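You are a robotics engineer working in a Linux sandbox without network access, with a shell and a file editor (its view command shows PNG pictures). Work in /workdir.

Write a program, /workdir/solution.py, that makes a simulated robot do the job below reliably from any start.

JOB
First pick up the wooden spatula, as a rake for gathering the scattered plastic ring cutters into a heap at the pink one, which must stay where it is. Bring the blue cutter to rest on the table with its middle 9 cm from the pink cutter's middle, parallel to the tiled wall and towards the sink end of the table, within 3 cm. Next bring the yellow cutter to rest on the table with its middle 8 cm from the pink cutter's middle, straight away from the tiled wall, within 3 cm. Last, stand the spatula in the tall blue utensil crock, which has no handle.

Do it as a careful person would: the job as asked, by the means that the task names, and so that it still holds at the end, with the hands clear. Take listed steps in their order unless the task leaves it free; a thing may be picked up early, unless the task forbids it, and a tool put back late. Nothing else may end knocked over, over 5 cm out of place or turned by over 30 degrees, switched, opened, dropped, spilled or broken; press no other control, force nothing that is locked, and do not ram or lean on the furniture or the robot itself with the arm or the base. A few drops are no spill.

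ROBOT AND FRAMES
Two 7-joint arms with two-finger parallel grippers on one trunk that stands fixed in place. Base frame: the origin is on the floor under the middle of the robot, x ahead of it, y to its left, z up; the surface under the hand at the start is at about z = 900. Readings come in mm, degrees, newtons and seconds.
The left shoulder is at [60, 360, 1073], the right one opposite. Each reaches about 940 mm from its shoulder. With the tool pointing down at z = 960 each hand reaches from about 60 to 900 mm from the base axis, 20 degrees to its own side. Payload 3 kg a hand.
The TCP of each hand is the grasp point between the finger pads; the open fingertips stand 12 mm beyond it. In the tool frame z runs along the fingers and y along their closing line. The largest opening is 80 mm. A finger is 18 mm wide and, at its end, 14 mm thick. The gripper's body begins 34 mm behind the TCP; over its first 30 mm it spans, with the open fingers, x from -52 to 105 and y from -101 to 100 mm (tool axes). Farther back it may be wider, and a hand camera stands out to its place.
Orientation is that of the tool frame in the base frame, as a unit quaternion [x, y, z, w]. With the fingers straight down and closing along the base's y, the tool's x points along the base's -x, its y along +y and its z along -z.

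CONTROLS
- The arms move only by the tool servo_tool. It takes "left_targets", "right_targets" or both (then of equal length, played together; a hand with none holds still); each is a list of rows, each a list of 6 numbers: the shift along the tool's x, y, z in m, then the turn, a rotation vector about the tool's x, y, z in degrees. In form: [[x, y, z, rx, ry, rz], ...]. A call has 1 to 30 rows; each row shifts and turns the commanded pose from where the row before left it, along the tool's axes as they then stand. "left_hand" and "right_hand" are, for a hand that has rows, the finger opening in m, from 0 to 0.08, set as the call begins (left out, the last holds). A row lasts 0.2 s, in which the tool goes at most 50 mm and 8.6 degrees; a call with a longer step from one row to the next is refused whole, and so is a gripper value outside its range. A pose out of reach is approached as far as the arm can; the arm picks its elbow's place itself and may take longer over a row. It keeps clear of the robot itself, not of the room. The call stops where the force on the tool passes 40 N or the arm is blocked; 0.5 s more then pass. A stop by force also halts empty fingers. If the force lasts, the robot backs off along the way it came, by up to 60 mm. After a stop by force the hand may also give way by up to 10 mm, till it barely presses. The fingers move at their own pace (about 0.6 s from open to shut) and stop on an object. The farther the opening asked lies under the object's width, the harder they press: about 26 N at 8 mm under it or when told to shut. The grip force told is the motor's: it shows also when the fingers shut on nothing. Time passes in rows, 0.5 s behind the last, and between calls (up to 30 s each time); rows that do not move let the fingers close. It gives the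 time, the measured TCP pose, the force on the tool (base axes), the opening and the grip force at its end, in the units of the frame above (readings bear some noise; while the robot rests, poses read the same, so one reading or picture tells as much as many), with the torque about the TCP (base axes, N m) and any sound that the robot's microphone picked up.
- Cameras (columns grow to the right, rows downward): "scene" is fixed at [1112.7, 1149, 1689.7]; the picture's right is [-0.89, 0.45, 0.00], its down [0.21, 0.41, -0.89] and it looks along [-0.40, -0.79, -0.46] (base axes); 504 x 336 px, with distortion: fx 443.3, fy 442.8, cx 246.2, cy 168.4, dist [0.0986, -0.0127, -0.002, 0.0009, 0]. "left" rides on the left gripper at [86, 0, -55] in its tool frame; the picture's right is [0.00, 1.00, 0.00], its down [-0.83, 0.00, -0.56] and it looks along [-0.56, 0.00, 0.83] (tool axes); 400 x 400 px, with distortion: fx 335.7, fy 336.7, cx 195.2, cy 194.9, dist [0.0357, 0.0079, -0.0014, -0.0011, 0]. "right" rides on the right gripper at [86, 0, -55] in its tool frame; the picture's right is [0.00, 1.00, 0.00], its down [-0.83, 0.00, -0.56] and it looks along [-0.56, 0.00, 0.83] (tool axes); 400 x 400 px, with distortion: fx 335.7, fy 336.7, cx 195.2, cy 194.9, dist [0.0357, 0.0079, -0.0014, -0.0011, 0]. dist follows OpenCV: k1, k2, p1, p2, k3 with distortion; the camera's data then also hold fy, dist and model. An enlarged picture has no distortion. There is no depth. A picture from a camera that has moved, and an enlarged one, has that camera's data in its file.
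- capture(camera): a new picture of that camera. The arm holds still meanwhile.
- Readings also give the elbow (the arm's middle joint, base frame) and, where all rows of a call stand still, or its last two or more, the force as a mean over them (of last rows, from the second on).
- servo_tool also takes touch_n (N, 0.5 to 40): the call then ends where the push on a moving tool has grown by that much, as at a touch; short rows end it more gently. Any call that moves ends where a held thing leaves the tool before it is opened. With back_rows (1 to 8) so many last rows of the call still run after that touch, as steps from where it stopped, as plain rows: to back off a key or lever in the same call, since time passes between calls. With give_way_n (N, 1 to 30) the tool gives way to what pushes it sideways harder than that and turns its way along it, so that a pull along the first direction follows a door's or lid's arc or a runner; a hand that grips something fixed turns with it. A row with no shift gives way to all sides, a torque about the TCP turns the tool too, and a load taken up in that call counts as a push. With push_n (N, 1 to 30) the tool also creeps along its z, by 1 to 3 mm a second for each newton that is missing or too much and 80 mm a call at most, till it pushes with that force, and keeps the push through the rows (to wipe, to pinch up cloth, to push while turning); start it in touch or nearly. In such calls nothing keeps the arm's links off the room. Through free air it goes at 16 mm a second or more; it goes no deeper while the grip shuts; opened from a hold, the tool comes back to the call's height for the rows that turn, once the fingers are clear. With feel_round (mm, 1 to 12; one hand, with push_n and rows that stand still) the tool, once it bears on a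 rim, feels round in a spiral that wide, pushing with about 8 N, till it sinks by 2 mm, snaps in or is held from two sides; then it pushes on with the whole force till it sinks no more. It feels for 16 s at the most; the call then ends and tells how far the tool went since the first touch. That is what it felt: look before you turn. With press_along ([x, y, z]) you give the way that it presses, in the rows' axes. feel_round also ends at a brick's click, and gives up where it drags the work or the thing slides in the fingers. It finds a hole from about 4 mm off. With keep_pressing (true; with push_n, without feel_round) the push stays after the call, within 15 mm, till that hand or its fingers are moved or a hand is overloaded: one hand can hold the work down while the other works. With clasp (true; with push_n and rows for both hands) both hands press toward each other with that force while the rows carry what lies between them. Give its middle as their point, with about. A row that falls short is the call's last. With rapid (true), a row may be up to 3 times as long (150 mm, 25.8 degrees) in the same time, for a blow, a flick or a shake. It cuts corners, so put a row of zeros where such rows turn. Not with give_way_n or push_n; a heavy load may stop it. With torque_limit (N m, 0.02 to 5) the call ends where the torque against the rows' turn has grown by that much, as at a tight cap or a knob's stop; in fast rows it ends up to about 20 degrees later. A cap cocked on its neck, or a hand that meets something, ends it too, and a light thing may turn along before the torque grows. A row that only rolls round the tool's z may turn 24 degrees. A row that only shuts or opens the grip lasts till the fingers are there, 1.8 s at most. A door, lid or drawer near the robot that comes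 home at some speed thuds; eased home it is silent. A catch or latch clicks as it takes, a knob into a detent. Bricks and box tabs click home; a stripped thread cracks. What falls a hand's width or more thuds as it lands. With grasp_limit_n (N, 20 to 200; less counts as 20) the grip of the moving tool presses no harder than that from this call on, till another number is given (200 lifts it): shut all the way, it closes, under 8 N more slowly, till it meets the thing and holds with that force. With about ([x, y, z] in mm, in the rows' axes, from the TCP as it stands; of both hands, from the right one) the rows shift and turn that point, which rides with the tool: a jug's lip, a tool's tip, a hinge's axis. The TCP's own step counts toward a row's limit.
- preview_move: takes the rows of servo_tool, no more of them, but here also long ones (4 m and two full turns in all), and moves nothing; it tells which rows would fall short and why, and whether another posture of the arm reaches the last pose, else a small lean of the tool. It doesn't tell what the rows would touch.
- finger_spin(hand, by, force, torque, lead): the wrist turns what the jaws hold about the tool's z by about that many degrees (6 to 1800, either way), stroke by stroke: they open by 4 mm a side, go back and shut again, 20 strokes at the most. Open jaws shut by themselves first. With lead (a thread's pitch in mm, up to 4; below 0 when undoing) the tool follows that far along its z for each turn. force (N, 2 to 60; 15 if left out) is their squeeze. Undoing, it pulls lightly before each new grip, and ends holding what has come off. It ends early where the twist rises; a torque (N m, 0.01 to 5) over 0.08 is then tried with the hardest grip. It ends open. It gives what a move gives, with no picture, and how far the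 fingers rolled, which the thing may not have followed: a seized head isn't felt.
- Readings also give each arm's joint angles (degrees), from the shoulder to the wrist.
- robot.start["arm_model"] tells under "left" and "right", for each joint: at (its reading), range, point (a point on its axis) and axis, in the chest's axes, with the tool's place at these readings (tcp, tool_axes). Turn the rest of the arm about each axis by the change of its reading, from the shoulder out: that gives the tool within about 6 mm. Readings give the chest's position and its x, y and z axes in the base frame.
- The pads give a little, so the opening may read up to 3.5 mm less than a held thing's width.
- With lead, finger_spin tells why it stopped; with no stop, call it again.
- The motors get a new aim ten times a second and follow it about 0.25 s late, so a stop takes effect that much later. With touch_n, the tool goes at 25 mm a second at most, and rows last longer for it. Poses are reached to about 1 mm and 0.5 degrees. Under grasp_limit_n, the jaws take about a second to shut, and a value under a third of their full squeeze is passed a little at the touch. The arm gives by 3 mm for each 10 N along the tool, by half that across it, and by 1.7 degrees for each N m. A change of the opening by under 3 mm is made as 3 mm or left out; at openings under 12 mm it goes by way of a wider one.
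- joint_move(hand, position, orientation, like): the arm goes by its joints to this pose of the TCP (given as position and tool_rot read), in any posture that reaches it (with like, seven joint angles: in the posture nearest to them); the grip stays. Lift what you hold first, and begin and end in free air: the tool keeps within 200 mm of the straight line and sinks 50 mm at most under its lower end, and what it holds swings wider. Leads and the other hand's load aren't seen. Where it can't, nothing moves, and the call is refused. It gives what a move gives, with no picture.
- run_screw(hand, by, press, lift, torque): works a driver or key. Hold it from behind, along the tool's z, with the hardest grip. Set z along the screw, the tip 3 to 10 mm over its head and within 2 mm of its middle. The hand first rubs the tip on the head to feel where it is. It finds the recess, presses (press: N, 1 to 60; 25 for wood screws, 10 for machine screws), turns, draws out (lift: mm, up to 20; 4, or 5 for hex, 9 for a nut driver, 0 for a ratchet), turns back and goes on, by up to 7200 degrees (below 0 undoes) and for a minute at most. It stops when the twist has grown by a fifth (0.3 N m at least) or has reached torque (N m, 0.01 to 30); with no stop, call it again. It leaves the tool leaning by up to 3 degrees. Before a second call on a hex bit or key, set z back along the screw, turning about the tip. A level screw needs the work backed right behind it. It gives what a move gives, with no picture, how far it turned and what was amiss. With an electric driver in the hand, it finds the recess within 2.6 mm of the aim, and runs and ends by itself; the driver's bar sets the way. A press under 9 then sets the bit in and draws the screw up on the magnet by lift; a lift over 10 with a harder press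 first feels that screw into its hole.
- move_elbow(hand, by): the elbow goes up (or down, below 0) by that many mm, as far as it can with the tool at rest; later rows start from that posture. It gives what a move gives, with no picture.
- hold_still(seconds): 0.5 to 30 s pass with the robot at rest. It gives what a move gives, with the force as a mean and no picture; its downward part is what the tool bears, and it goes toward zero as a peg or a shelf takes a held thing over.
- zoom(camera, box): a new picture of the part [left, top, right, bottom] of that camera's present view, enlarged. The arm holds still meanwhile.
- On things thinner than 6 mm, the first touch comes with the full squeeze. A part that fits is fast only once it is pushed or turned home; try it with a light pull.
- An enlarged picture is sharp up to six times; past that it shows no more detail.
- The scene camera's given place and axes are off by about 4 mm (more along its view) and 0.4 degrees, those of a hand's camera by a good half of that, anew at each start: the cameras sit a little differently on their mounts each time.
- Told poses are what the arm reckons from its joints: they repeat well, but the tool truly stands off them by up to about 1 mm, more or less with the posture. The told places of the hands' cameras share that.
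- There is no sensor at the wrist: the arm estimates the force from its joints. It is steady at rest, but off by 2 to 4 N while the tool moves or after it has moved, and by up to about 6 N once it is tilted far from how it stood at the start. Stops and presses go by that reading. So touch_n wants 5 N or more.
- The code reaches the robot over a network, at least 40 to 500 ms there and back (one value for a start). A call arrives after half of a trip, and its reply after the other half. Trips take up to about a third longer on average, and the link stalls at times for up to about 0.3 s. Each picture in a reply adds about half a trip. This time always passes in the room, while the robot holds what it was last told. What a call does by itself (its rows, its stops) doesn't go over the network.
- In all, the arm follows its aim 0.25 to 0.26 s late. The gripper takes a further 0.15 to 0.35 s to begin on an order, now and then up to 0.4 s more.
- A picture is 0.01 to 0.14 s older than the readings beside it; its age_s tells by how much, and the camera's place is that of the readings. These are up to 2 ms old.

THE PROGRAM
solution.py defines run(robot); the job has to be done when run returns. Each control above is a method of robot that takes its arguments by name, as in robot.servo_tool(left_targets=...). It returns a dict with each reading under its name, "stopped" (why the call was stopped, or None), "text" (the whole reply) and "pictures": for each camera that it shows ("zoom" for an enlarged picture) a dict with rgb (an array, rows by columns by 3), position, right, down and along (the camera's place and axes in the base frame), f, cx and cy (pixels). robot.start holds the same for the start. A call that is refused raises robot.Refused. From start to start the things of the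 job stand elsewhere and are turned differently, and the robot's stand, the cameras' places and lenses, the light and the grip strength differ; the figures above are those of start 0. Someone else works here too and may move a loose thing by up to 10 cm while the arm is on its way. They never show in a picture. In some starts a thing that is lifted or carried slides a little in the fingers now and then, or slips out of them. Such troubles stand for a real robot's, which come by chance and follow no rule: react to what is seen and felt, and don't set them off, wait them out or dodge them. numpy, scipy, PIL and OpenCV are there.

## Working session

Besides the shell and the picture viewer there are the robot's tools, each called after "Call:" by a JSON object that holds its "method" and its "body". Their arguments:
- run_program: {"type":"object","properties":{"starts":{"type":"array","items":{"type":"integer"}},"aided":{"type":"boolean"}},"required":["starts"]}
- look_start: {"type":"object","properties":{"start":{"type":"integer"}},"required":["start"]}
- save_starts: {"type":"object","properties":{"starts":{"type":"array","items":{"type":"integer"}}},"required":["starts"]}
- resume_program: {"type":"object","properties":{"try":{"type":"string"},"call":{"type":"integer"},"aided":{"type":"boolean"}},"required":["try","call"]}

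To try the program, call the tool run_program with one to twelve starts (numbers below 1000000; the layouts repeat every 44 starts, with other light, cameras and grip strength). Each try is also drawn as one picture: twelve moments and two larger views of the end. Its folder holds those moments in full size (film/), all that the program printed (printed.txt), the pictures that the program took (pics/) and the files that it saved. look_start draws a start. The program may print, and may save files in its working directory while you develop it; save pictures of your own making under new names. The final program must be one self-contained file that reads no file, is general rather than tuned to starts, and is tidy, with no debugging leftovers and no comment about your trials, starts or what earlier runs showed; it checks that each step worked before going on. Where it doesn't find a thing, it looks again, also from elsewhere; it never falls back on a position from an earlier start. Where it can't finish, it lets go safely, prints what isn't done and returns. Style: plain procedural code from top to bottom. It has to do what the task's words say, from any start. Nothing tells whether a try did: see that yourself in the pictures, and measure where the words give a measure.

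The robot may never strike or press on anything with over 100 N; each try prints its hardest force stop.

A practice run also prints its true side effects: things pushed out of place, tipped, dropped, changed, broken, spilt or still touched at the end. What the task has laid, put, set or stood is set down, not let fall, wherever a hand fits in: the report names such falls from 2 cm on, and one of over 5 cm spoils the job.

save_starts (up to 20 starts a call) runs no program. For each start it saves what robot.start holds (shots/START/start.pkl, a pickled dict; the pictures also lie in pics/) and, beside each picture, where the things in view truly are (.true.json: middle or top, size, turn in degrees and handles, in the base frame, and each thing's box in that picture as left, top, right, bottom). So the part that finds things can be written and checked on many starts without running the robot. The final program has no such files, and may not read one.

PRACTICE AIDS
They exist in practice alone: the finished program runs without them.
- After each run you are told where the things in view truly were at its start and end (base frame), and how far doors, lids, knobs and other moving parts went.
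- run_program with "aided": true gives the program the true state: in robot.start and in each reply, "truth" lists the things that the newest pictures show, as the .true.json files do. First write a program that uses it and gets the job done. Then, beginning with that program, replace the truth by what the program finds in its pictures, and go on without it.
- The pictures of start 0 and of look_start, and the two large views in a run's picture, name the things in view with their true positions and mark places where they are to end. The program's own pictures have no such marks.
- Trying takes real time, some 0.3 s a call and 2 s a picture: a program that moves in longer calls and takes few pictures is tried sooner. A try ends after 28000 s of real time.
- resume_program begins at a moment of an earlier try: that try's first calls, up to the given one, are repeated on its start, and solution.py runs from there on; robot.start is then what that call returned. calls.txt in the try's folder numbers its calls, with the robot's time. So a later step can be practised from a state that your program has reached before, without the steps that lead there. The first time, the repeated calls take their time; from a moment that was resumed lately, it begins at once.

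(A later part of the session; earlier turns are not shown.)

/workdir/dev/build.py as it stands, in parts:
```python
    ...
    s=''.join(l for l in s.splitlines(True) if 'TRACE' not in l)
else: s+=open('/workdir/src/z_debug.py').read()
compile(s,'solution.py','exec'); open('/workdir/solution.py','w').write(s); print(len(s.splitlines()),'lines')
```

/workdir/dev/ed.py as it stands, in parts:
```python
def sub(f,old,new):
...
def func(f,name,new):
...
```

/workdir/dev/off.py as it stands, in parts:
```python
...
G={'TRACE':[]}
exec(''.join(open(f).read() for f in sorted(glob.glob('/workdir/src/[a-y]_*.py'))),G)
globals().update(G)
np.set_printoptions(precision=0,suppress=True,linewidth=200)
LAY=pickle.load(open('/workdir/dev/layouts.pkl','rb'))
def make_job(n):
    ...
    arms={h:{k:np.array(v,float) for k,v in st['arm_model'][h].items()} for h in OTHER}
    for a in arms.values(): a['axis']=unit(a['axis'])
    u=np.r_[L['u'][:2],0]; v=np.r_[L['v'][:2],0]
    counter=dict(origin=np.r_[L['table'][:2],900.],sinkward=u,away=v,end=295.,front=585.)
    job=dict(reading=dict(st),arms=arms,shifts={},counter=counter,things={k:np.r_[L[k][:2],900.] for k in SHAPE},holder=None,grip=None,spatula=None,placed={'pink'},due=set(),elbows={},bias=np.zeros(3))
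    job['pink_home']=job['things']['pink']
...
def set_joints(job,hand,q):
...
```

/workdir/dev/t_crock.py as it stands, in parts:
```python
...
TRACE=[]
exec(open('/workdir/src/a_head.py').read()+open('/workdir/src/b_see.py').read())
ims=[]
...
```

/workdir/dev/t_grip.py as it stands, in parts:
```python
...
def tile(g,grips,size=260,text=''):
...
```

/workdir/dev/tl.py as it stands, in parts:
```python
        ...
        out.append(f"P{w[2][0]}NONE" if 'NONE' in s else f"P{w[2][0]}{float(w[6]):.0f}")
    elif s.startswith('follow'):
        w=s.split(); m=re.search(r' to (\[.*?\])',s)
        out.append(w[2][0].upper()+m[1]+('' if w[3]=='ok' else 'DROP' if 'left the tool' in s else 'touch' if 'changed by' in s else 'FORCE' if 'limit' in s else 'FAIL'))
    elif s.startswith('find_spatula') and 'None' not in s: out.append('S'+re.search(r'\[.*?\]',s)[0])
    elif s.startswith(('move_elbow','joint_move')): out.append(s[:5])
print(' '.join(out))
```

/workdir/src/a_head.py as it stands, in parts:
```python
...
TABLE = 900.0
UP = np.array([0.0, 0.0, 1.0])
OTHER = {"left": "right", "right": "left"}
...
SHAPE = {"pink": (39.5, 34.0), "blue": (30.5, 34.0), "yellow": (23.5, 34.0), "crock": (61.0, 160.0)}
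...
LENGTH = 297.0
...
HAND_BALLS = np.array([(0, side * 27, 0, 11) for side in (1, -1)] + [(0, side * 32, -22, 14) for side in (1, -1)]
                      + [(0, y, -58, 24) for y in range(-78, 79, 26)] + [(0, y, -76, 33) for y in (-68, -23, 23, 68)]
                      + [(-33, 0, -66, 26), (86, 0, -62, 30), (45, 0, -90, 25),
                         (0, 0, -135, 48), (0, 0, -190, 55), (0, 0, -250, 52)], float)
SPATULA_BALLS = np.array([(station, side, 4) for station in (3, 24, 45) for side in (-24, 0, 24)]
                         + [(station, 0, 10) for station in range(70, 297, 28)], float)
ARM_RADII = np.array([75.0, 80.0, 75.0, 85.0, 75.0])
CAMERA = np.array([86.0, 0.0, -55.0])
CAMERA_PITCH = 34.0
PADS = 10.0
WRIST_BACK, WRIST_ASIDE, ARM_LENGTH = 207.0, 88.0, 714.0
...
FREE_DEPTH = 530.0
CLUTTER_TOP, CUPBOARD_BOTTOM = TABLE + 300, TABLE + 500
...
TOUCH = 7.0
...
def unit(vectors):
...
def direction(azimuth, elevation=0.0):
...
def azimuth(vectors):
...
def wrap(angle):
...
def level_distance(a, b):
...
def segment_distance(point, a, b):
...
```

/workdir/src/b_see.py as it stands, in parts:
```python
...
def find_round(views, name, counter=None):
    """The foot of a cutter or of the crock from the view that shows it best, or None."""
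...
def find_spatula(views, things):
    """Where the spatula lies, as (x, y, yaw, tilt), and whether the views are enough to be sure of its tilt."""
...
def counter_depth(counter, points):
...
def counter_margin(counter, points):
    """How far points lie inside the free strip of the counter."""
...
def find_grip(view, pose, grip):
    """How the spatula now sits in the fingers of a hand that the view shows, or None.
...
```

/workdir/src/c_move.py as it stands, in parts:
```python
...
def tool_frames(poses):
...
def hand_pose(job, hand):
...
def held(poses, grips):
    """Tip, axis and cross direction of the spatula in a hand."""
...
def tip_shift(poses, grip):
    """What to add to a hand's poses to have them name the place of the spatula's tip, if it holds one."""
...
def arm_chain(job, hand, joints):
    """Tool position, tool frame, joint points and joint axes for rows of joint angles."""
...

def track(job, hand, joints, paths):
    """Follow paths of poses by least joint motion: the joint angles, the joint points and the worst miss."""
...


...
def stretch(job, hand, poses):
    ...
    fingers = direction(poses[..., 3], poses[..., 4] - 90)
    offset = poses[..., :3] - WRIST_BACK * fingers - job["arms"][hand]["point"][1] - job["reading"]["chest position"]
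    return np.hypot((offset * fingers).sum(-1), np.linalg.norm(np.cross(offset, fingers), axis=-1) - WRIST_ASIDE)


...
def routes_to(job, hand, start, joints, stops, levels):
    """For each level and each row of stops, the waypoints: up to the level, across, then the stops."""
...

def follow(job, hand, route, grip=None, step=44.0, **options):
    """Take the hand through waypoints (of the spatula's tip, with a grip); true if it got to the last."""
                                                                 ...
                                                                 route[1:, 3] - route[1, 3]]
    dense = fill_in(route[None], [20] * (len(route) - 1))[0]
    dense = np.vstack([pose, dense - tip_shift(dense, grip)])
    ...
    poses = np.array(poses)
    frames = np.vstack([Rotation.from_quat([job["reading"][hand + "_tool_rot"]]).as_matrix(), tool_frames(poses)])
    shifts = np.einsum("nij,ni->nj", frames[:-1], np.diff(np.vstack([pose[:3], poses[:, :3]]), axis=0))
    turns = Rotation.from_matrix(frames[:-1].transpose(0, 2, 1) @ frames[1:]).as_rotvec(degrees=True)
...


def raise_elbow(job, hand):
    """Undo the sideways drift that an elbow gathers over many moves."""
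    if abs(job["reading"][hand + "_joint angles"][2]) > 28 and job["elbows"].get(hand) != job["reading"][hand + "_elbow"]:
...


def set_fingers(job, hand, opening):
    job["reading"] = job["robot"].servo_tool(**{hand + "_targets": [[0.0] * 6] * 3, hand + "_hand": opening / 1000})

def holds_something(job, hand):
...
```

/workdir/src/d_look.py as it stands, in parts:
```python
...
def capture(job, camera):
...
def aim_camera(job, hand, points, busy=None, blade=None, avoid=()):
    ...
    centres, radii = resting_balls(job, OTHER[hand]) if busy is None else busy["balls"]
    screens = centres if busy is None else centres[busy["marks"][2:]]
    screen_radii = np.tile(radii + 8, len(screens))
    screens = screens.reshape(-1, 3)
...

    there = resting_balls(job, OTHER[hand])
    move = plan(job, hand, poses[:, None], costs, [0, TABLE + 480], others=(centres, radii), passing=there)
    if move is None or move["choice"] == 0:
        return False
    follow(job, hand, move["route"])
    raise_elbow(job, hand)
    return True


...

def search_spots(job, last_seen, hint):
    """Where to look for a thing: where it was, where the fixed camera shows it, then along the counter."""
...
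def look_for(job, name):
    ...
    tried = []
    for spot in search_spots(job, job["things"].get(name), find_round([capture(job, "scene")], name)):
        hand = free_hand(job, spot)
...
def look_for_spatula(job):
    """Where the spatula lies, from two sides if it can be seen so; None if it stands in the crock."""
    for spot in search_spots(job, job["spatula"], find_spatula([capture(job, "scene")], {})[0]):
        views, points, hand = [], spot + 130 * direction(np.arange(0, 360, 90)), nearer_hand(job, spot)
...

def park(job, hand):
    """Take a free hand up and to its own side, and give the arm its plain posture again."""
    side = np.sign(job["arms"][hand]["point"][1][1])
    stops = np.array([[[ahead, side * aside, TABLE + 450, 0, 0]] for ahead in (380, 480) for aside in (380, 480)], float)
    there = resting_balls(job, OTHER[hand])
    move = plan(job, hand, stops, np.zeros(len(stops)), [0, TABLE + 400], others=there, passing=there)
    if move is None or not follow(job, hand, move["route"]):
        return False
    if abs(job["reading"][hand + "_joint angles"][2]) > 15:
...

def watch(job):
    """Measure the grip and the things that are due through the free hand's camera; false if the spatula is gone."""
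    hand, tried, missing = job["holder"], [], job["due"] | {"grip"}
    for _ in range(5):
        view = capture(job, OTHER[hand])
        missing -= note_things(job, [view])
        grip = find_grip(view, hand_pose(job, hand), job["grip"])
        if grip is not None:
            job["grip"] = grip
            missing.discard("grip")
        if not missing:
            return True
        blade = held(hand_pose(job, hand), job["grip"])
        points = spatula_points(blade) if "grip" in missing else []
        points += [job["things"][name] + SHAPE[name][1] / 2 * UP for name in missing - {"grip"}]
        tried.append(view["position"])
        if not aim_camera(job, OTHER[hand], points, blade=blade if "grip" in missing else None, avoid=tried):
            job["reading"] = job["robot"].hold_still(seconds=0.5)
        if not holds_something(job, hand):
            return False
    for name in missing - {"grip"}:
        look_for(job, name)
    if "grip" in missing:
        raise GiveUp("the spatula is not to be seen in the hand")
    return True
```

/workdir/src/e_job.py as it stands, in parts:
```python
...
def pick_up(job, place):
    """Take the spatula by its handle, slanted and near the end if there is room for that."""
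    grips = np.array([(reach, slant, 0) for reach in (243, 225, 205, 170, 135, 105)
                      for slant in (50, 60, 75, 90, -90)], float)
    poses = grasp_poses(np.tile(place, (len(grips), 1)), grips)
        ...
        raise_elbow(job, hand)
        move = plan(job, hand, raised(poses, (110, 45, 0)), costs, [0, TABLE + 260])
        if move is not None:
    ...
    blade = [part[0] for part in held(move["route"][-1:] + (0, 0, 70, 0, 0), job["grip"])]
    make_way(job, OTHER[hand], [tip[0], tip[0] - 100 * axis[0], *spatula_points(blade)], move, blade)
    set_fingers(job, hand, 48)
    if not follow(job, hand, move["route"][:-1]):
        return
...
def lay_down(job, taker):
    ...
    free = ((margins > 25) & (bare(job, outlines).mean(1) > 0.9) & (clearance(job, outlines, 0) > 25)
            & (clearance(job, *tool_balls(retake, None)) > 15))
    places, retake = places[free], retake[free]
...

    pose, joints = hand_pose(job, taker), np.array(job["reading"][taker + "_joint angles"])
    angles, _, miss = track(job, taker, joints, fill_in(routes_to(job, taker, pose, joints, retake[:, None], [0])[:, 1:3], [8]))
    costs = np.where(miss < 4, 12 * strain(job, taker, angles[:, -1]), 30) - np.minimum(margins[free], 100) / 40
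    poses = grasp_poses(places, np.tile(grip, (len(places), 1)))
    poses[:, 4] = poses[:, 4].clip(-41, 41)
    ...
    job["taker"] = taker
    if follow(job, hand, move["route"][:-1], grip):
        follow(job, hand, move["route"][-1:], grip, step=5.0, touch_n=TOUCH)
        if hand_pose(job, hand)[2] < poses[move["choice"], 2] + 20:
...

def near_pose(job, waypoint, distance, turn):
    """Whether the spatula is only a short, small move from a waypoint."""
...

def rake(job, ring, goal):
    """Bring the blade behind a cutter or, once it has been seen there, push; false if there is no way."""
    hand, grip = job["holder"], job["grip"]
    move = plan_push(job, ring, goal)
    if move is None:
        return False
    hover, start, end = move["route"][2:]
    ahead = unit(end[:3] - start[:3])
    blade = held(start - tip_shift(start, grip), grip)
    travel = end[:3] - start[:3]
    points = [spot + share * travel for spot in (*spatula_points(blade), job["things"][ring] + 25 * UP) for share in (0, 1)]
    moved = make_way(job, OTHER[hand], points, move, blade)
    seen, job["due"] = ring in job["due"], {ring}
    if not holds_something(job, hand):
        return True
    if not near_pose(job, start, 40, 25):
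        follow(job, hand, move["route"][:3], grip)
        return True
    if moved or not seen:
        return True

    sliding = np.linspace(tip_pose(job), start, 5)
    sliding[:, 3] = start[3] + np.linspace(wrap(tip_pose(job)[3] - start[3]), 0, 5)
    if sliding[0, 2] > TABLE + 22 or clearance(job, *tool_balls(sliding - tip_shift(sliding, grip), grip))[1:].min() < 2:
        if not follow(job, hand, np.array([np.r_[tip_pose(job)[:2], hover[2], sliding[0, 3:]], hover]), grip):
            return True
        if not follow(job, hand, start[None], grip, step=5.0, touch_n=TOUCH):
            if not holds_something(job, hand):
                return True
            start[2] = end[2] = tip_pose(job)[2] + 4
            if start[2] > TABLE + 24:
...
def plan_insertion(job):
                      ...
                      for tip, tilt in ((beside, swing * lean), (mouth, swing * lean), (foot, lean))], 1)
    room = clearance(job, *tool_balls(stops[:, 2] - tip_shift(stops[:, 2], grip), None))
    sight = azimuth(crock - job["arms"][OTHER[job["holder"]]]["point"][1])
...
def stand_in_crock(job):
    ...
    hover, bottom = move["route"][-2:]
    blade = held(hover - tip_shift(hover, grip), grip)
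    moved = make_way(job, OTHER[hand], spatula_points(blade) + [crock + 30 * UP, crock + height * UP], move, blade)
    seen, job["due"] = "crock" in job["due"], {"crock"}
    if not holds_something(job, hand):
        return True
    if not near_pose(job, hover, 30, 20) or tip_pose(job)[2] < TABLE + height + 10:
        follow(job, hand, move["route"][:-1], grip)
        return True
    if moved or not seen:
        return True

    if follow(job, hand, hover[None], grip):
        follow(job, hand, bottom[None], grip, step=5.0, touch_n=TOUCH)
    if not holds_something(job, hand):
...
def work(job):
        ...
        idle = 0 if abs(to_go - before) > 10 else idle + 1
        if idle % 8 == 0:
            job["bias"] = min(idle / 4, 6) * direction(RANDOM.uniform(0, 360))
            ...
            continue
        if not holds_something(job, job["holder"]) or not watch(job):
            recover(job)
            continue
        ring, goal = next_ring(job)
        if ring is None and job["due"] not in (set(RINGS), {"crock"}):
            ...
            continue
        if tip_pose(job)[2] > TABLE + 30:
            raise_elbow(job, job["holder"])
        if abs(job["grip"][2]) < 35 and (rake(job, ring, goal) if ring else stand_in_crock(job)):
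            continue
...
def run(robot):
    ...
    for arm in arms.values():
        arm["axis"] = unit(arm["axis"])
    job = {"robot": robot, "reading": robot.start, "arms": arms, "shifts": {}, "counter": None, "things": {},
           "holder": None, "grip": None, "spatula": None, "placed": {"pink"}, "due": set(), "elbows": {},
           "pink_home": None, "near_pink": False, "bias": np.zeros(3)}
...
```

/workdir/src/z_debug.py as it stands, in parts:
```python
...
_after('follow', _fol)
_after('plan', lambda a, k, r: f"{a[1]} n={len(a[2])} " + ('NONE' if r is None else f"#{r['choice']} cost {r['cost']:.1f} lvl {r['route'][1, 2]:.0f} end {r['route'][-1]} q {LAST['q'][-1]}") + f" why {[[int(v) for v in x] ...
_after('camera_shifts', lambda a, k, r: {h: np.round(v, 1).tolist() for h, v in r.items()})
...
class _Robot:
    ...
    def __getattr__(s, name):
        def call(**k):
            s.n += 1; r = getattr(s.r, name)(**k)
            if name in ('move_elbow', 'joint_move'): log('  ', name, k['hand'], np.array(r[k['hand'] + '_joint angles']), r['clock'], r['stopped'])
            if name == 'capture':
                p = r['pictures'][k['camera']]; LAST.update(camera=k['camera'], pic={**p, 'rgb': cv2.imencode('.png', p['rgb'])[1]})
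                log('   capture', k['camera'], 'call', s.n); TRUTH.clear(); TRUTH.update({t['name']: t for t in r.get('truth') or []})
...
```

View /workdir/runs/015_start7/film.png

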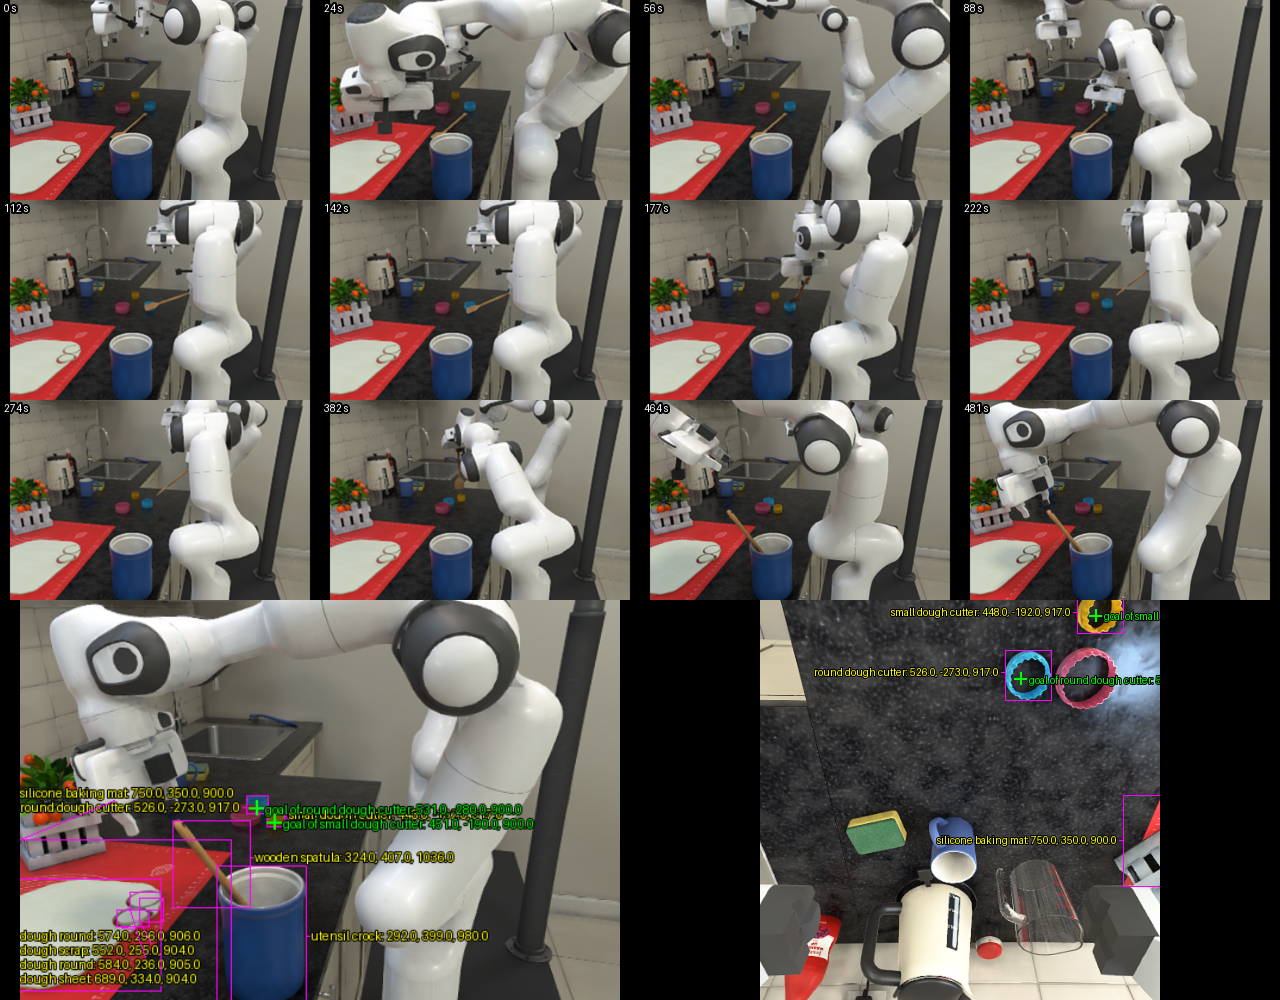

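```bash
cd /workdir && cp -r src src_v1 && python3 - <<'EOF'
s=open('src/c_move.py').read()
head=s[:s.index('def track(')]
follow=s[s.index('def follow('):s.index('def raise_elbow(')]
tail=s[s.index('def set_fingers('):]
mid='''def solve(job, hand, joints, poses, rounds=4, elbow=1.0):
    """The nearest joint angles that bring the hand to poses, and by how much they miss; elbow weighs its sway."""
    frames, ease = tool_frames(poses), np.array([1, 1, elbow, 1, 1, 1, 1])[:, None]
    for _ in range(rounds):
        position, frame, points, axes = arm_chain(job, hand, joints)
        turn = Rotation.from_matrix(frames @ frame.transpose(0, 2, 1)).as_rotvec()
        error = np.hstack([(poses[:, :3] - position) / 300, turn])
        effect = ease * np.concatenate([np.cross(axes, position[:, None] - points) / 300, axes], 2)
        step = ease * effect @ np.linalg.solve(effect.transpose(0, 2, 1) @ effect + 2e-3 * np.eye(6), error[..., None])
        joints = np.clip(joints + np.clip(np.degrees(step[..., 0]), -25, 25), *job["arms"][hand]["range"].T)
    return joints, 300 * np.linalg.norm(error, axis=1)


def plain_posture(job, hand, poses):
    """Joint angles with the elbow up that bring the hand to poses, and by how much they miss."""
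    arm = job["arms"][hand]
    sense, middle = arm["axis"][0, 2], arm["range"][6].mean()
    joints = np.tile([0.0, 0, 0, 95, 0, 90, 0], (len(poses), 1))
    joints[:, 0] = sense * azimuth(poses[:, :3] - WRIST_BACK * tool_frames(poses)[..., 2] - arm["shoulder"])
    joints[:, 6] = middle + wrap(joints[:, 0] - sense * poses[:, 3] - middle)
    return solve(job, hand, joints, poses, 12, 0.2)


def track(job, hand, joints, paths):
    """The joint angles along paths of poses, and the worst miss."""
    angles, worst = [], 0.0
    for poses in paths.transpose(1, 0, 2):
        joints, miss = solve(job, hand, joints, poses)
        angles.append(joints)
        worst = np.maximum(worst, miss)
    return np.stack(angles, 1), worst


def strain(job, hand, joints):
    """0 for an easy posture; 1 or more near a joint's stop, with the arm stretched or the wrist straight."""
    low, high = job["arms"][hand]["range"].T
    room = np.minimum(joints - low, high - joints).min(-1)
    return np.maximum.reduce([(28 - room) / 22, (55 - joints[..., 3]) / 22, (35 - joints[..., 5]) / 30,
                              np.zeros_like(room)])


def stretch(job, hand, poses):
    """The least distance from the shoulder to the wrist with the hand in these poses."""
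    fingers = tool_frames(poses)[..., 2]
    offset = poses[..., :3] - WRIST_BACK * fingers - job["arms"][hand]["shoulder"]
    return np.hypot((offset * fingers).sum(-1), np.linalg.norm(np.cross(offset, fingers), axis=-1) - WRIST_ASIDE)


def tool_balls(places, frames, grip):
    """Centres and radii of the balls round a hand and what it holds; the spatula's two ends come last."""
    balls = HAND_BALLS
    if grip is not None:
        tip, axis, across = held(np.zeros(5), grip)
        wood = tip - SPATULA_BALLS[:, :1] * axis + SPATULA_BALLS[:, 1:2] * across
        balls = np.vstack([balls, np.c_[wood @ tool_frames(np.zeros(5)), SPATULA_BALLS[:, 2]]])
    return places[..., None, :] + balls[:, :3] @ frames.swapaxes(-1, -2), balls[:, 3]


def posed_balls(poses, grip=None):
    return tool_balls(poses[..., :3], tool_frames(poses), grip)


def body_balls(job, hand, joints, grip):
    """The balls round a whole arm, from the shoulder to what the hand holds."""
    places, frames, points, _ = arm_chain(job, hand, joints.reshape(-1, 7))
    centres, radii = tool_balls(places, frames, grip)
    centres = np.concatenate([ARM_BALLS[:, :3] @ points[:, (1, 3, 4)], centres], 1)
    return centres.reshape(*joints.shape[:-1], -1, 3), np.r_[ARM_BALLS[:, 3], radii]


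def resting_balls(job, hand):
    joints = np.array([job["reading"][hand + "_joint angles"]])
    return body_balls(job, hand, joints, job["grip"] if job["holder"] == hand else None)


def clearance(job, centres, radii, skip=None):
    """The least gap between balls and the things on the counter or along the wall."""
    gap = np.full(centres.shape[:-1], 500.0)
    height = centres[..., 2]
    if job["counter"] is not None:
        gap = np.maximum(FREE_DEPTH - counter_depth(job["counter"], centres),
                         np.minimum(height - CLUTTER_TOP, CUPBOARD_BOTTOM - height))
    for name, foot in job["things"].items():
        if name != skip:
            beside, above = level_distance(centres, foot) - SHAPE[name][0], height - TABLE - SHAPE[name][1]
            gap = np.minimum(gap, np.where((beside > 0) & (above > 0), np.hypot(beside, above),
                                           np.maximum(beside, above)))
    return (gap - radii).min(-1)


def shoulder_gap(job, centres, radii):
    """The least gap between balls and the posts that carry the arms."""
    return np.min([segment_distance(centres, arm["shoulder"], arm["shoulder"] * (1, 1, 0)) - SHOULDER_ROOM - radii
                   for arm in job["arms"].values()], (0, -1))


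def ball_gap(centres, radii, other_centres, other_radii):
    """The least gap between each set of balls and all balls of the other arm."""
    others = other_centres.reshape(-1, 3)
    square = (centres ** 2).sum(-1)[..., None] + (others ** 2).sum(-1) - 2 * centres @ others.T
    return (np.sqrt(np.maximum(square, 0)) - radii[:, None] - np.resize(other_radii, len(others))).min((-2, -1))


def fall_risk(job, centres):
    """0 where a spatula that left the fingers would lie on the counter, clear of the pink cutter; else up to 1."""
    tip, back = centres[..., -1, :], unit(centres[..., -2, :] - centres[..., -1, :]) * (1, 1, 0)
    back = unit(back) * np.clip(np.linalg.norm(back, axis=-1, keepdims=True) / 0.25, 0, 1)
    scatter = 50 + 0.3 * (tip[..., 2] - TABLE) + 110 * (1 - np.linalg.norm(back, axis=-1))
    off = np.clip(0.5 - counter_margin(job["counter"], tip + 120 * back) / (2 * scatter), 0, 1)
    near_pink = segment_distance(job["things"]["pink"][:2], tip[..., :2], (tip + LENGTH * back)[..., :2])
    return np.maximum(off, 0.3 * np.clip((80 - near_pink) / 40, 0, 1))


def fill_in(routes, count):
    """Routes with each leg cut into steps, without their first waypoint."""
    return np.concatenate([np.linspace(routes[:, leg], routes[:, leg + 1], count + 1, axis=1)[:, 1:]
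                           for leg in range(routes.shape[1] - 1)], 1)


def close_to(poses, pose, distance, turn):
    return (level_distance(poses, pose) < distance) & (np.abs(wrap(poses[..., 3:] - pose[3:])).max(-1) < turn)


def try_routes(job, hand, routes, swung, grip, touching, busy):
    """Think routes through: what they cost on top (endless if they fail), and the joint angles on the way.

    A route runs from where the hand is up to a level, across to above its first stop, then through its stops.
    Where swung is set, the arm goes across by its joints and ends in its plain posture.
    """
    now = np.tile(job["reading"][hand + "_joint angles"], (len(routes), 1))
    paths = fill_in(routes, 4)
    paths -= tip_shift(paths, grip)
    rising, miss = track(job, hand, now, paths[:, 1:4:2])
    kept, plain = solve(job, hand, rising[:, -1], paths[:, 7], 6), plain_posture(job, hand, paths[:, 7])
    over = np.where(swung[:, None], plain[0], kept[0])
    working, later_miss = track(job, hand, over, paths[:, 8:])
    angles = np.concatenate([rising, np.linspace(rising[:, -1], over, 21, axis=1)[:, 1:], working], 1)
    miss = np.maximum.reduce([miss, np.where(swung, plain[1], kept[1]), later_miss])
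    strains = strain(job, hand, working).max(1)

    centres, radii = body_balls(job, hand, np.concatenate([now[:, None], angles], 1), grip)
    gaps = np.hstack([clearance(job, centres[:, :-4], radii), clearance(job, centres[:, -4:], radii, touching)])
    gaps = np.minimum(gaps, shoulder_gap(job, centres[..., 2:, :], radii[2:]) + 10)
    gaps[:, :23] = np.minimum(gaps[:, :23], (centres[:, :23, :, 2] - radii).min(-1) - TABLE - 10)
    if busy is not None:
        gaps = np.minimum(gaps, ball_gap(centres, radii, *resting_balls(job, OTHER[hand])) - 10)
        gaps[:, -1] = np.minimum(gaps[:, -1], ball_gap(centres[:, -1], radii, *busy) - 30)
    gaps[:, :9] += max(0.0, 6 - gaps[0, 0]) * np.clip(np.linspace(1.6, 0, 9), 0, 1)

    seconds = np.abs(over - rising[:, -1]).max(1) / 42
    costs = seconds + 4 * strains + np.maximum(14 - gaps[:, 5:].min(1), 0) / 2
    if grip is not None:
        costs += 5 * seconds * fall_risk(job, centres[:, 3:23]).mean(1)
    TRACE.append(("why", len(routes), (miss < 4).sum(), (gaps.min(1) > 4).sum(), (strains < 1).sum()))
    return np.where((miss < 4) & (gaps.min(1) > 4) & (strains < 1), costs, np.inf), angles


def plan(job, hand, stops, costs, levels, grip=None, touching=None, busy=None):
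    """The cheapest move through one row of stops that the arm can make clear of everything, or None.

    Costs are in seconds.  With a grip, the stops name the spatula's tip.  The last leg may touch the thing
    named by touching.  With busy, the move keeps off the other arm and ends clear of the balls in busy.
    """
    start = hand_pose(job, hand)
    start += tip_shift(start, grip)
    poses = stops - tip_shift(stops, grip)
    centres, radii = posed_balls(poses, grip)
    costs = costs + direction(stops[:, -1, 3]) @ job["bias"]
    costs += sum(15 * close_to(stops[:, 0], stop, 50, 20) for stop in job["failed"][hand])
    if grip is not None:
        costs += 20 * fall_risk(job, centres[:, -2:]).mean(1)
    possible = (np.isfinite(costs) & (stretch(job, hand, poses).max(1) < ARM_LENGTH)
                & (clearance(job, centres, radii, touching).min(1) > 4))
    if busy is not None:
        possible &= ball_gap(centres[:, -1], radii, *busy) > 30

    near = close_to(stops[:, 0], start, 45, 25)
    choices = np.r_[np.flatnonzero(possible & near), np.flatnonzero(possible)]
    swung = np.tile(np.arange(len(choices)) >= (possible & near).sum(), len(levels))
    choices, levels = np.tile(choices, len(levels)), np.repeat(levels, len(choices))
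    routes = np.concatenate([np.tile(start, (len(choices), 2, 1)), stops[choices, :1], stops[choices]], 1)
    routes[:, 1:3, 2] = np.maximum(routes[:, 1:3, 2], levels[:, None])
    routes[:, 2:, 3] += (start[3] + wrap(routes[:, 2, 3] - start[3]) - routes[:, 2, 3])[:, None]
    costs = costs[choices] + 1.5 * swung + (routes[:, 1:3, 2] - routes[:, (0, 3), 2]).sum(1) / 150
    least = costs + np.abs(routes[:, 2, 3] - start[3]) / 90

    order, move = np.argsort(least), None
    for count, batch in enumerate(order[begin:begin + 50] for begin in range(0, min(len(order), 700), 50)):
        if move is not None and least[batch[0]] > move["cost"] - count:
            break
        extra, angles = try_routes(job, hand, routes[batch], swung[batch], grip, touching, busy)
        best = np.argmin(costs[batch] + extra)
        index = batch[best]
        if costs[index] + extra[best] < (np.inf if move is None else move["cost"]):
            move = {"route": routes[index, 1:], "choice": choices[index], "cost": costs[index] + extra[best],
                    "swing": angles[best, 21] if swung[index] else None,
                    "balls": body_balls(job, hand, angles[best, 1::2], grip)}
            TRACE.append(("q", angles[best, -1]))
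    return move


'''
follow=follow.replace("fill_in(route[None], [20] * (len(route) - 1))[0]","fill_in(route[None], 20)[0]")
follow=follow.replace('''    frames = np.vstack([Rotation.from_quat([job["reading"][hand + "_tool_rot"]]).as_matrix(), tool_frames(poses)])
''','''    now = Rotation.from_quat(job["reading"][hand + "_tool_rot"])
    roll = (now.inv() * Rotation.from_matrix(tool_frames(pose))).as_rotvec(degrees=True)
    shares = np.linspace(0, 1, 1 + int((np.linalg.norm(roll) + 7.1) / 8))
    levelling = (now * Rotation.from_rotvec(np.outer(shares, roll), degrees=True)).as_matrix()
    frames, poses = np.vstack([levelling, tool_frames(poses)]), np.vstack([np.tile(pose, (len(shares), 1)), poses])
''').replace('np.diff(np.vstack([pose[:3], poses[:, :3]]), axis=0)','np.diff(poses[:, :3], axis=0)')
extra='''def swing(job, hand, joints):
    """Take the arm straight to joint angles, in parts if the hand's way is much curved; true if it got there."""
    line = np.linspace(job["reading"][hand + "_joint angles"], joints, 13)
    places, frames, _, _ = arm_chain(job, hand, line)
    curved = (segment_distance(places, places[0], places[-1]).max() > 160
              or places[:, 2].min() < min(places[0, 2], places[-1, 2]) - 35)
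    for index in (4, 8, 12) if curved else (12,):
        try:
            job["reading"] = job["robot"].joint_move(hand=hand, position=places[index].tolist(), like=line[index].tolist(),
                                                     orientation=Rotation.from_matrix(frames[index]).as_quat().tolist())
        except job["robot"].Refused:
            return False
        if job["reading"]["stopped"]:
            return False
    return True


def travel(job, hand, move, stops, grip=None):
    """Make a planned move as far as so many of its stops; true if the hand got there."""
    rise, route = move["route"][:1], move["route"][1:2 + stops]
    pose = hand_pose(job, hand)
    if move["swing"] is None:
        arrived = follow(job, hand, np.vstack([rise, route]), grip)
    else:
        arrived = rise[0, 2] < (pose + tip_shift(pose, grip))[2] + 3 or follow(job, hand, rise, grip)
        arrived = arrived and swing(job, hand, move["swing"])
        if arrived and np.ptp(route, axis=0).max() > 1:
            arrived = follow(job, hand, route, grip)
    if not arrived and (grip is None or holds_something(job, hand)):
        job["failed"][hand].append(move["route"][2])
        follow(job, hand, hand_pose(job, hand)[None])
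    return arrived


'''
open('src/c_move.py','w').write(head+mid+follow+extra+tail)
import sys; sys.path.insert(0,'dev')
from ed import *
sub('a_head.py','''SPATULA_BALLS = np.array([(station, side, 4) for station in (3, 24, 45) for side in (-24, 0, 24)]
                         + [(station, 0, 10) for station in range(70, 297, 28)], float)
ARM_RADII = np.array([75.0, 80.0, 75.0, 85.0, 75.0])
''','''SPATULA_BALLS = np.array([(station, side, 4) for station in (3, 24, 45) for side in (-24, 0, 24)]
                         + [(station, 0, 10) for station in range(70, 297, 28)] + [(3, 0, 4)], float)
# Balls along the arm: the shares of shoulder, elbow and wrist in each centre, and the radius.
ARM_BALLS = np.array([(1 / 3, 2 / 3, 0, 75), (0, 1, 0, 80), (0, 2 / 3, 1 / 3, 75), (0, 1 / 3, 2 / 3, 85), (0, 0, 1, 75)])
SHOULDER_ROOM = 160.0
''')
EOF
python3 - <<'EOF'
import sys,re; sys.path.insert(0,'/workdir/dev')
from ed import *
for f in ('d_look.py','e_job.py'):
    p='/workdir/src/'+f; s=open(p).read(); s=s.replace('["point"][1]','["shoulder"]'); open(p,'w').write(s)
sub('d_look.py','''    screens = centres if busy is None else centres[busy["marks"][2:]]
''','''    screens = centres[-3::2] if len(centres) > 1 else centres
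''')
sub('d_look.py','''    there = resting_balls(job, OTHER[hand])
    move = plan(job, hand, poses[:, None], costs, [0, TABLE + 480], others=(centres, radii), passing=there)
    if move is None or move["choice"] == 0:
        return False
    follow(job, hand, move["route"])
    raise_elbow(job, hand)
    return True
''','''    move = plan(job, hand, poses[:, None], costs, [0, TABLE + 480], busy=(centres, radii))
    if move is None or move["choice"] == 0 and move["swing"] is None:
        return False
    travel(job, hand, move, 1)
    return True
''')
func('d_look.py','search_spots','''
def search_spots(job, last_seen, find):
    """Where to look for a thing: where it was, where the fixed camera shows it, then along the counter."""
    counter = job["counter"]
    if last_seen is not None:
        yield np.r_[last_seen[:2], TABLE]
    for spot in (find([capture(job, "scene")]), last_seen):
        if spot is not None:
            yield np.r_[spot[:2], TABLE]
    for back in range(120, 1200, 260):
        yield (counter["origin"] + (counter["end"] - back) * counter["sinkward"]
               + (counter["front"] - FREE_DEPTH / 2) * counter["away"])
''')
sub('d_look.py','find_round([capture(job, "scene")], name)):','lambda views: find_round(views, name)):')
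sub('d_look.py','find_spatula([capture(job, "scene")], {})[0]):','lambda views: find_spatula(views, {})[0]):')
func('d_look.py','park','''
def park(job, hand):
    """Take a free hand up and to its own side; true if it got there."""
    side = np.sign(job["arms"][hand]["shoulder"][1])
    stops = np.array([[[ahead, side * aside, TABLE + 450, 0, 0]] for ahead in (380, 480) for aside in (380, 480)], float)
    move = plan(job, hand, stops, np.zeros(len(stops)), [0, TABLE + 400], busy=resting_balls(job, OTHER[hand]))
    return move is not None and travel(job, hand, move, 1)
''')
func('d_look.py','watch','''
def watch(job):
    """Measure the grip and the things that are due through the free hand's camera; true if the grip was seen."""
    hand, tried, missing = job["holder"], [], job["due"] | {"grip"}
    for _ in range(5):
        view = capture(job, OTHER[hand])
        missing -= note_things(job, [view])
        grip = find_grip(view, hand_pose(job, hand), job["grip"])
        if grip is not None:
            job["grip"] = grip
            missing.discard("grip")
        if not missing:
            return True
        blade = held(hand_pose(job, hand), job["grip"])
        points = spatula_points(blade) + [job["things"][name] + SHAPE[name][1] / 2 * UP for name in missing - {"grip"}]
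        tried.append(view["position"])
        if not aim_camera(job, OTHER[hand], points[0 if "grip" in missing or len(tried) == 1 else 3:], None,
                          blade if "grip" in missing else None, tried):
            job["reading"] = job["robot"].hold_still(seconds=0.5)
        if not holds_something(job, hand):
            return False
    for name in missing - {"grip"}:
        look_for(job, name)
    return "grip" not in missing
''')
# job
sub('e_job.py','''        raise_elbow(job, hand)
        move = plan(job, hand, raised''','''        move = plan(job, hand, raised''')
sub('e_job.py','if not follow(job, hand, move["route"][:-1]):','if not travel(job, hand, move, 2):')
sub('e_job.py','''    grips = np.array([(reach, slant, 0) for reach in (243, 225, 205, 170, 135, 105)
                      for slant in (50, 60, 75, 90, -90)], float)''','''    grips = np.array([(reach, slant, 0) for reach in (243, 225, 205, 170, 135, 105, 85)
                      for slant in (50, 60, 75, 90, -90, -110, -130)], float)''')
func('e_job.py','make_way','''
def in_the_way(job, hand, move):
    return ball_gap(*resting_balls(job, hand), *move["balls"]) < 15


def make_way(job, hand, points, move, blade):
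    """Bring the free hand out of the way of a planned move, to where it can watch it."""
    aim_camera(job, hand, points, move, blade)
    if in_the_way(job, hand, move):
        park(job, hand)
''')
sub('e_job.py','(clearance(job, *tool_balls(retake, None)) > 15)','(clearance(job, *posed_balls(retake)) > 15)')
sub('e_job.py','''    pose, joints = hand_pose(job, taker), np.array(job["reading"][taker + "_joint angles"])
    angles, _, miss = track(job, taker, joints, fill_in(routes_to(job, taker, pose, joints, retake[:, None], [0])[:, 1:3], [8]))
    costs = np.where(miss < 4, 12 * strain(job, taker, angles[:, -1]), 30) - np.minimum(margins[free], 100) / 40
''','''    joints, miss = plain_posture(job, taker, retake)
    costs = np.where(miss < 4, 12 * strain(job, taker, joints), 30) - np.minimum(margins[free], 100) / 40
''')
sub('e_job.py','''    if follow(job, hand, move["route"][:-1], grip):
        follow(job, hand, move["route"][-1:], grip, step=5.0''','''    if travel(job, hand, move, 2, grip):
        follow(job, hand, move["route"][-1:], grip, step=5.0''')
func('e_job.py','near_pose','''
def approach(job, move, name, points, stops):
    """Set both hands for a planned move on a thing; true only if nothing had to move and the thing was just seen."""
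    hand, grip = job["holder"], job["grip"]
    seen, job["due"] = name in job["due"], {name}
    if move["swing"] is None and not in_the_way(job, OTHER[hand], move):
        return seen
    start = move["route"][-2]
    blade = held(start - tip_shift(start, grip), grip)
    make_way(job, OTHER[hand], spatula_points(blade) + points, move, blade)
    if move["swing"] is not None and holds_something(job, hand):
        travel(job, hand, move, stops, grip)
    return False
''')
func('e_job.py','rake','''
def rake(job, ring, goal):
    """Bring the blade behind a cutter or, once it has been seen there, push; false if there is no way."""
    hand, grip, foot = job["holder"], job["grip"], job["things"][ring]
    move = plan_push(job, ring, goal)
    if move is None:
        return False
    hover, start, end = move["route"][-3:]
    stroke = end[:3] - start[:3]
    if not approach(job, move, ring, [foot + 25 * UP, foot + stroke + 25 * UP, end[:3] + 40 * UP], 1):
        return True

    sliding = np.linspace(tip_pose(job), start, 5)
    if sliding[0, 2] > TABLE + 22 or clearance(job, *posed_balls(sliding - tip_shift(sliding, grip), grip))[1:].min() < 2:
        if not follow(job, hand, np.array([np.r_[sliding[0, :2], hover[2], sliding[0, 3:]], hover]), grip):
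            job["failed"][hand].append(hover)
            return True
        if not follow(job, hand, start[None], grip, step=5.0, touch_n=TOUCH):
            if not holds_something(job, hand):
                return True
            start[2] = end[2] = tip_pose(job)[2] + 4
            if start[2] > TABLE + 24:
                job["failed"][hand].append(hover)
                follow(job, hand, hover[None], grip)
                return True
    job["near_pink"] |= segment_distance(job["things"]["pink"][:2], start[:2], end[:2]) < 160
    if not follow(job, hand, np.array([start, end, end - np.r_[14 * unit(stroke), 0, 0]]), grip, step=14.0):
        job["failed"][hand].append(hover)
    return True
''')
sub('e_job.py','room = clearance(job, *tool_balls(stops[:, 2] - tip_shift(stops[:, 2], grip), None))','room = clearance(job, *posed_balls(stops[:, 2] - tip_shift(stops[:, 2], grip)))')
sub('e_job.py','''    blade = held(hover - tip_shift(hover, grip), grip)
    moved = make_way(job, OTHER[hand], spatula_points(blade) + [crock + 30 * UP, crock + height * UP], move, blade)
    seen, job["due"] = "crock" in job["due"], {"crock"}
    if not holds_something(job, hand):
        return True
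    if not near_pose(job, hover, 30, 20) or tip_pose(job)[2] < TABLE + height + 10:
        follow(job, hand, move["route"][:-1], grip)
        return True
    if moved or not seen:
        return True

    if follow(job, hand, hover[None], grip):
''','''    if not approach(job, move, "crock", [crock + 30 * UP, crock + height * UP], 2):
        return True
    if level_distance(tip_pose(job), hover) > 40 or tip_pose(job)[2] < TABLE + height + 10:
        travel(job, hand, move, 2, grip)
        return True

    if follow(job, hand, hover[None], grip):
''')
sub('e_job.py','''        if not holds_something(job, job["holder"]) or not watch(job):
            recover(job)
            continue
''','''        sure = holds_something(job, job["holder"]) and watch(job)
        if not holds_something(job, job["holder"]):
            recover(job)
            continue
''')
sub('e_job.py','''        if tip_pose(job)[2] > TABLE + 30:
            raise_elbow(job, job["holder"])
        if abs(job["grip"][2]) < 35 and''','''        if sure and abs(job["grip"][2]) < 35 and''')
sub('e_job.py','''        arm["axis"] = unit(arm["axis"])
''','''        arm["axis"], arm["shoulder"] = unit(arm["axis"]), arm["point"][1] + robot.start["chest position"]
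''')
sub('e_job.py','"elbows": {},','"failed": {"left": [], "right": []},')
sub('e_job.py','''        if idle % 8 == 0:''','''        if idle == 0:
            job["failed"] = {hand: stops[-1:] for hand, stops in job["failed"].items()}
        if idle % 8 == 0:''')
sub('z_debug.py',"f\"#{r['choice']} cost {r['cost']:.1f} lvl","f\"#{r['choice']} cost {r['cost']:.1f} {'near' if r['swing'] is None else 'swing'} lvl")
sub('z_debug.py',"_after('plan',","_after('swing', lambda a, k, r: _fol((a[0], a[1], hand_pose(a[0], a[1])[None]), k, r) + f' dq {np.array(a[0][\"reading\"][a[1] + \"_joint angles\"]) - a[2]}')\n_after('plan',")
sub('z_debug.py',"""            if name in ('move_elbow', 'joint_move'): log('  ', name, k['hand'], np.array(r[k['hand'] + '_joint angles']), r['clock'], r['stopped'])
""","")
sub('z_debug.py',"""            s.n += 1; r = getattr(s.r, name)(**k)
""","""            s.n += 1
            try: r = getattr(s.r, name)(**k)
            except s.Refused as e: log('   REFUSED', name, str(e)[:200]); raise
""")
EOF
sed -i "s/elbows={},/failed={'left':[],'right':[]},/; s/a\['axis'\]=unit(a\['axis'\])/a['axis']=unit(a['axis']); a['shoulder']=a['point'][1]+st['chest position']/" dev/off.py
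sed -i "s/elif s.startswith('follow'):/elif s.startswith(('follow','swing')):/; s/out.append(w\[2\]\[0\].upper()+m/out.append((w[2][0].upper() if w[0]=='follow' else '~'+w[2][0])+m/; s/out.append(s\[:5\])/out.append(s[:60])/; s/('move_elbow','joint_move')/'REFUSED'/" dev/tl.py
cat > dev/t_plan.py <<'EOF'
import sys,time; sys.path.insert(0,'/workdir/dev')
from off import *
def goto(job,hand,route,grip=None,**k):
    pose=hand_pose(job,hand); r=np.vstack([pose+tip_shift(pose,grip),route])
    r[:,3]=np.unwrap(r[:2,3],period=360)[1]+np.r_[wrap(r[0,3]-r[1,3]),r[1:,3]-r[1,3]]
    p=fill_in(r[None],12); p-=tip_shift(p,grip)
    a,m=track(job,hand,np.array([job['reading'][hand+'_joint angles']]),p); set_joints(job,hand,a[0,-1]); return m[0]<5
G['follow']=goto; G['swing']=lambda j,h,q:set_joints(j,h,q) or True; G['holds_something']=lambda j,h:True
_plan=G['plan']; LASTP={}
def pl(*a,**k):
    t=time.time(); r=_plan(*a,**k); LASTP['r']=r; LASTP['t']=time.time()-t; return r
G['plan']=pl
if __name__=='__main__':
 for slant in map(float,sys.argv[1:]):
  for n in range(20):
    job=make_job(n); L=LAY[n]; job['holder']='left'; job['grip']=np.array([240,slant,0.])
    set_joints(job,'left',[0,-25,0,100,0,100,0]); set_joints(job,'right',[20,-25,0,100,0,100,0])
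    g=goals(job); job['things']['blue']=g['blue']; job['things']['yellow']=g['yellow']+40*job['counter']['sinkward']+20*job['counter']['away']
    m=plan_push(job,'yellow',g['yellow'])
    if m is None: print(n,'no push'); m=None
    else: travel(job,'left',m,3,job['grip'])
    job['things']['yellow']=g['yellow']
    TRACE.clear(); m=plan_insertion(job); t=LASTP['t']
    if m is None: print(slant,n,'NONE',L['crock'],[list(map(int,x[1:])) for x in TRACE if x[0]=='why'][:3]); continue
    q=[x for x in TRACE if x[0]=='q'][-1][1]
    hover=m['route'][-2]; crock=job['things']['crock']; blade=held(hover-tip_shift(hover,job['grip']),job['grip'])
    aim_camera(job,'right',spatula_points(blade)+[crock+30*UP,crock+160*UP],m,blade); r=LASTP['r']
    print(n,f"{t:.1f}s cost {m['cost']:.1f}",m['route'][0,2].round(),hover,m['route'][-1][4]-slant,'q',q,'obs',r and round(r['cost']),f"{LASTP['t']:.1f}s",hand_pose(job,'right'))
EOF
python3 dev/t_plan.py 50 | cut -c1-170
```

```text
0 0.1s cost 2.8 975.0 [ 767.  376. 1090.  -30.   37.] -13.0 q [ -2.  16.  -0.  97.  31.  39. -53.] obs 21 0.7s [ 282.   -9. 1481.   37.   33.]
1 0.1s cost 5.8 975.0 [ 910.  263. 1090.  -30.   55.] 5.0 q [ -0.  33.   7.  79.  46.  24. -61.] obs 19 0.2s [ 287. -116. 1487.   32.   36.]
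2 0.1s cost 1.8 975.0 [ 773.  169. 1090.    0.   37.] -13.0 q [ 18.  21.  -3.  92. -15.  32.  26.] obs 15 0.2s [ 288. -119. 1390.   30.   38.]
3 0.1s cost 7.7 975.0 [ 955.  566. 1090.   45.   70.] 20.0 q [ -2.  41.  -9.  68. -76.  32.  94.] obs 31 0.2s [ 687.  -76. 1395.   68.   41.]
4 0.1s cost 6.8 975.0 [ 969.  391. 1090.  -30.   70.] 20.0 q [-10.  39.   4.  71.  81.  33. -97.] obs 19 0.5s [ 291.   76. 1487.   27.   36.]
5 0.1s cost 2.2 975.0 [ 353.  498. 1090.  -75.   37.] -13.0 q [ -25.  -38.  -13.  145.   27.   86. -114.] obs 30 0.2s [ 297. -276. 1220.   85.   56.]
6 0.1s cost 4.1 975.0 [ 829.  243. 1090.  -30.   45.] -5.0 q [  5.  23.   3.  91.  33.  27. -46.] obs 20 0.2s [ 292.  -25. 1480.   26.   33.]
7 0.2s cost 4.3 975.0 [ 292.  399. 1090. -150.   63.] 13.0 q [ -14.   -9.   -7.  124.   10.  127. -169.] obs 15 0.1s [ 293. -168. 1478.   89.   32.]
8 0.1s cost 3.8 975.0 [ 833.  294. 1090.  -30.   45.] -5.0 q [  1.  23.   3.  90.  36.  30. -52.] obs 21 0.2s [ 289.  -20. 1482.   29.   34.]
9 0.1s cost 4.7 975.0 [ 956.  365. 1090.   30.   63.] 13.0 q [  9.  38.  -9.  71. -63.  29.  81.] obs 23 0.2s [ 692. -180. 1304.   65.   46.]
10 0.1s cost 6.2 975.0 [ 862.  472. 1090.   60.   63.] 13.0 q [  8.  30.  -6.  81. -68.  56.  98.] obs 31 0.2s [ 279.   82. 1219.   33.   55.]
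11 0.1s cost 3.1 975.0 [ 842.  334. 1090.   15.   45.] -5.0 q [  6.  24.  -5.  91. -26.  24.  37.] obs 14 0.2s [ 531.  -88. 1475.   53.   30.]
12 0.1s cost 2.9 975.0 [ 854.  325. 1090.   15.   45.] -5.0 q [  7.  26.  -5.  87. -26.  26.  37.] obs 14 0.2s [ 690.  -76. 1381.   67.   33.]
13 0.1s cost 1.9 975.0 [ 803.  290. 1090.   -0.   37.] -13.0 q [ 7. 22. -2. 91. -5. 30.  9.] obs 19 0.5s [ 276. -202. 1487.   42.   37.]
14 0.1s cost 3.7 975.0 [ 841.  278. 1090.  -30.   45.] -5.0 q [  2.  25.   3.  88.  34.  30. -49.] obs 21 0.2s [ 290.  -22. 1482.   28.   34.]
15 0.1s cost 6.4 975.0 [ 902.  506. 1090.   60.   70.] 20.0 q [  7.  37.  -6.  74. -75.  56. 102.] obs 37 0.2s [ 278.   -7. 1399.   39.   43.]
16 0.1s cost 4.8 975.0 [ 866.  424. 1090.   15.   45.] -5.0 q [ -2.  29.  -3.  84. -16.  23.  23.] obs 15 0.2s [ 527.  -85. 1481.   56.   33.]
17 0.1s cost 1.0 975.0 [ 365.  474. 1090.  -75.   37.] -13.0 q [ -20.  -39.  -13.  147.   28.   83. -110.] obs 21 0.2s [ 231.   27. 1382.   72.   34.]
18 0.1s cost 1.7 975.0 [ 696.   82. 1090.  -75.   37.] -13.0 q [ 21.  17.  -2.  94.  39.  53. -75.] obs 16 0.6s [ 517. -281. 1294.   62.   40.]
19 0.1s cost 5.2 975.0 [ 951.  398. 1090.   30.   63.] 13.0 q [  7.  37. -10.  74. -63.  26.  80.] obs 24 0.2s [ 609. -184. 1306.   60.   47.]
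```

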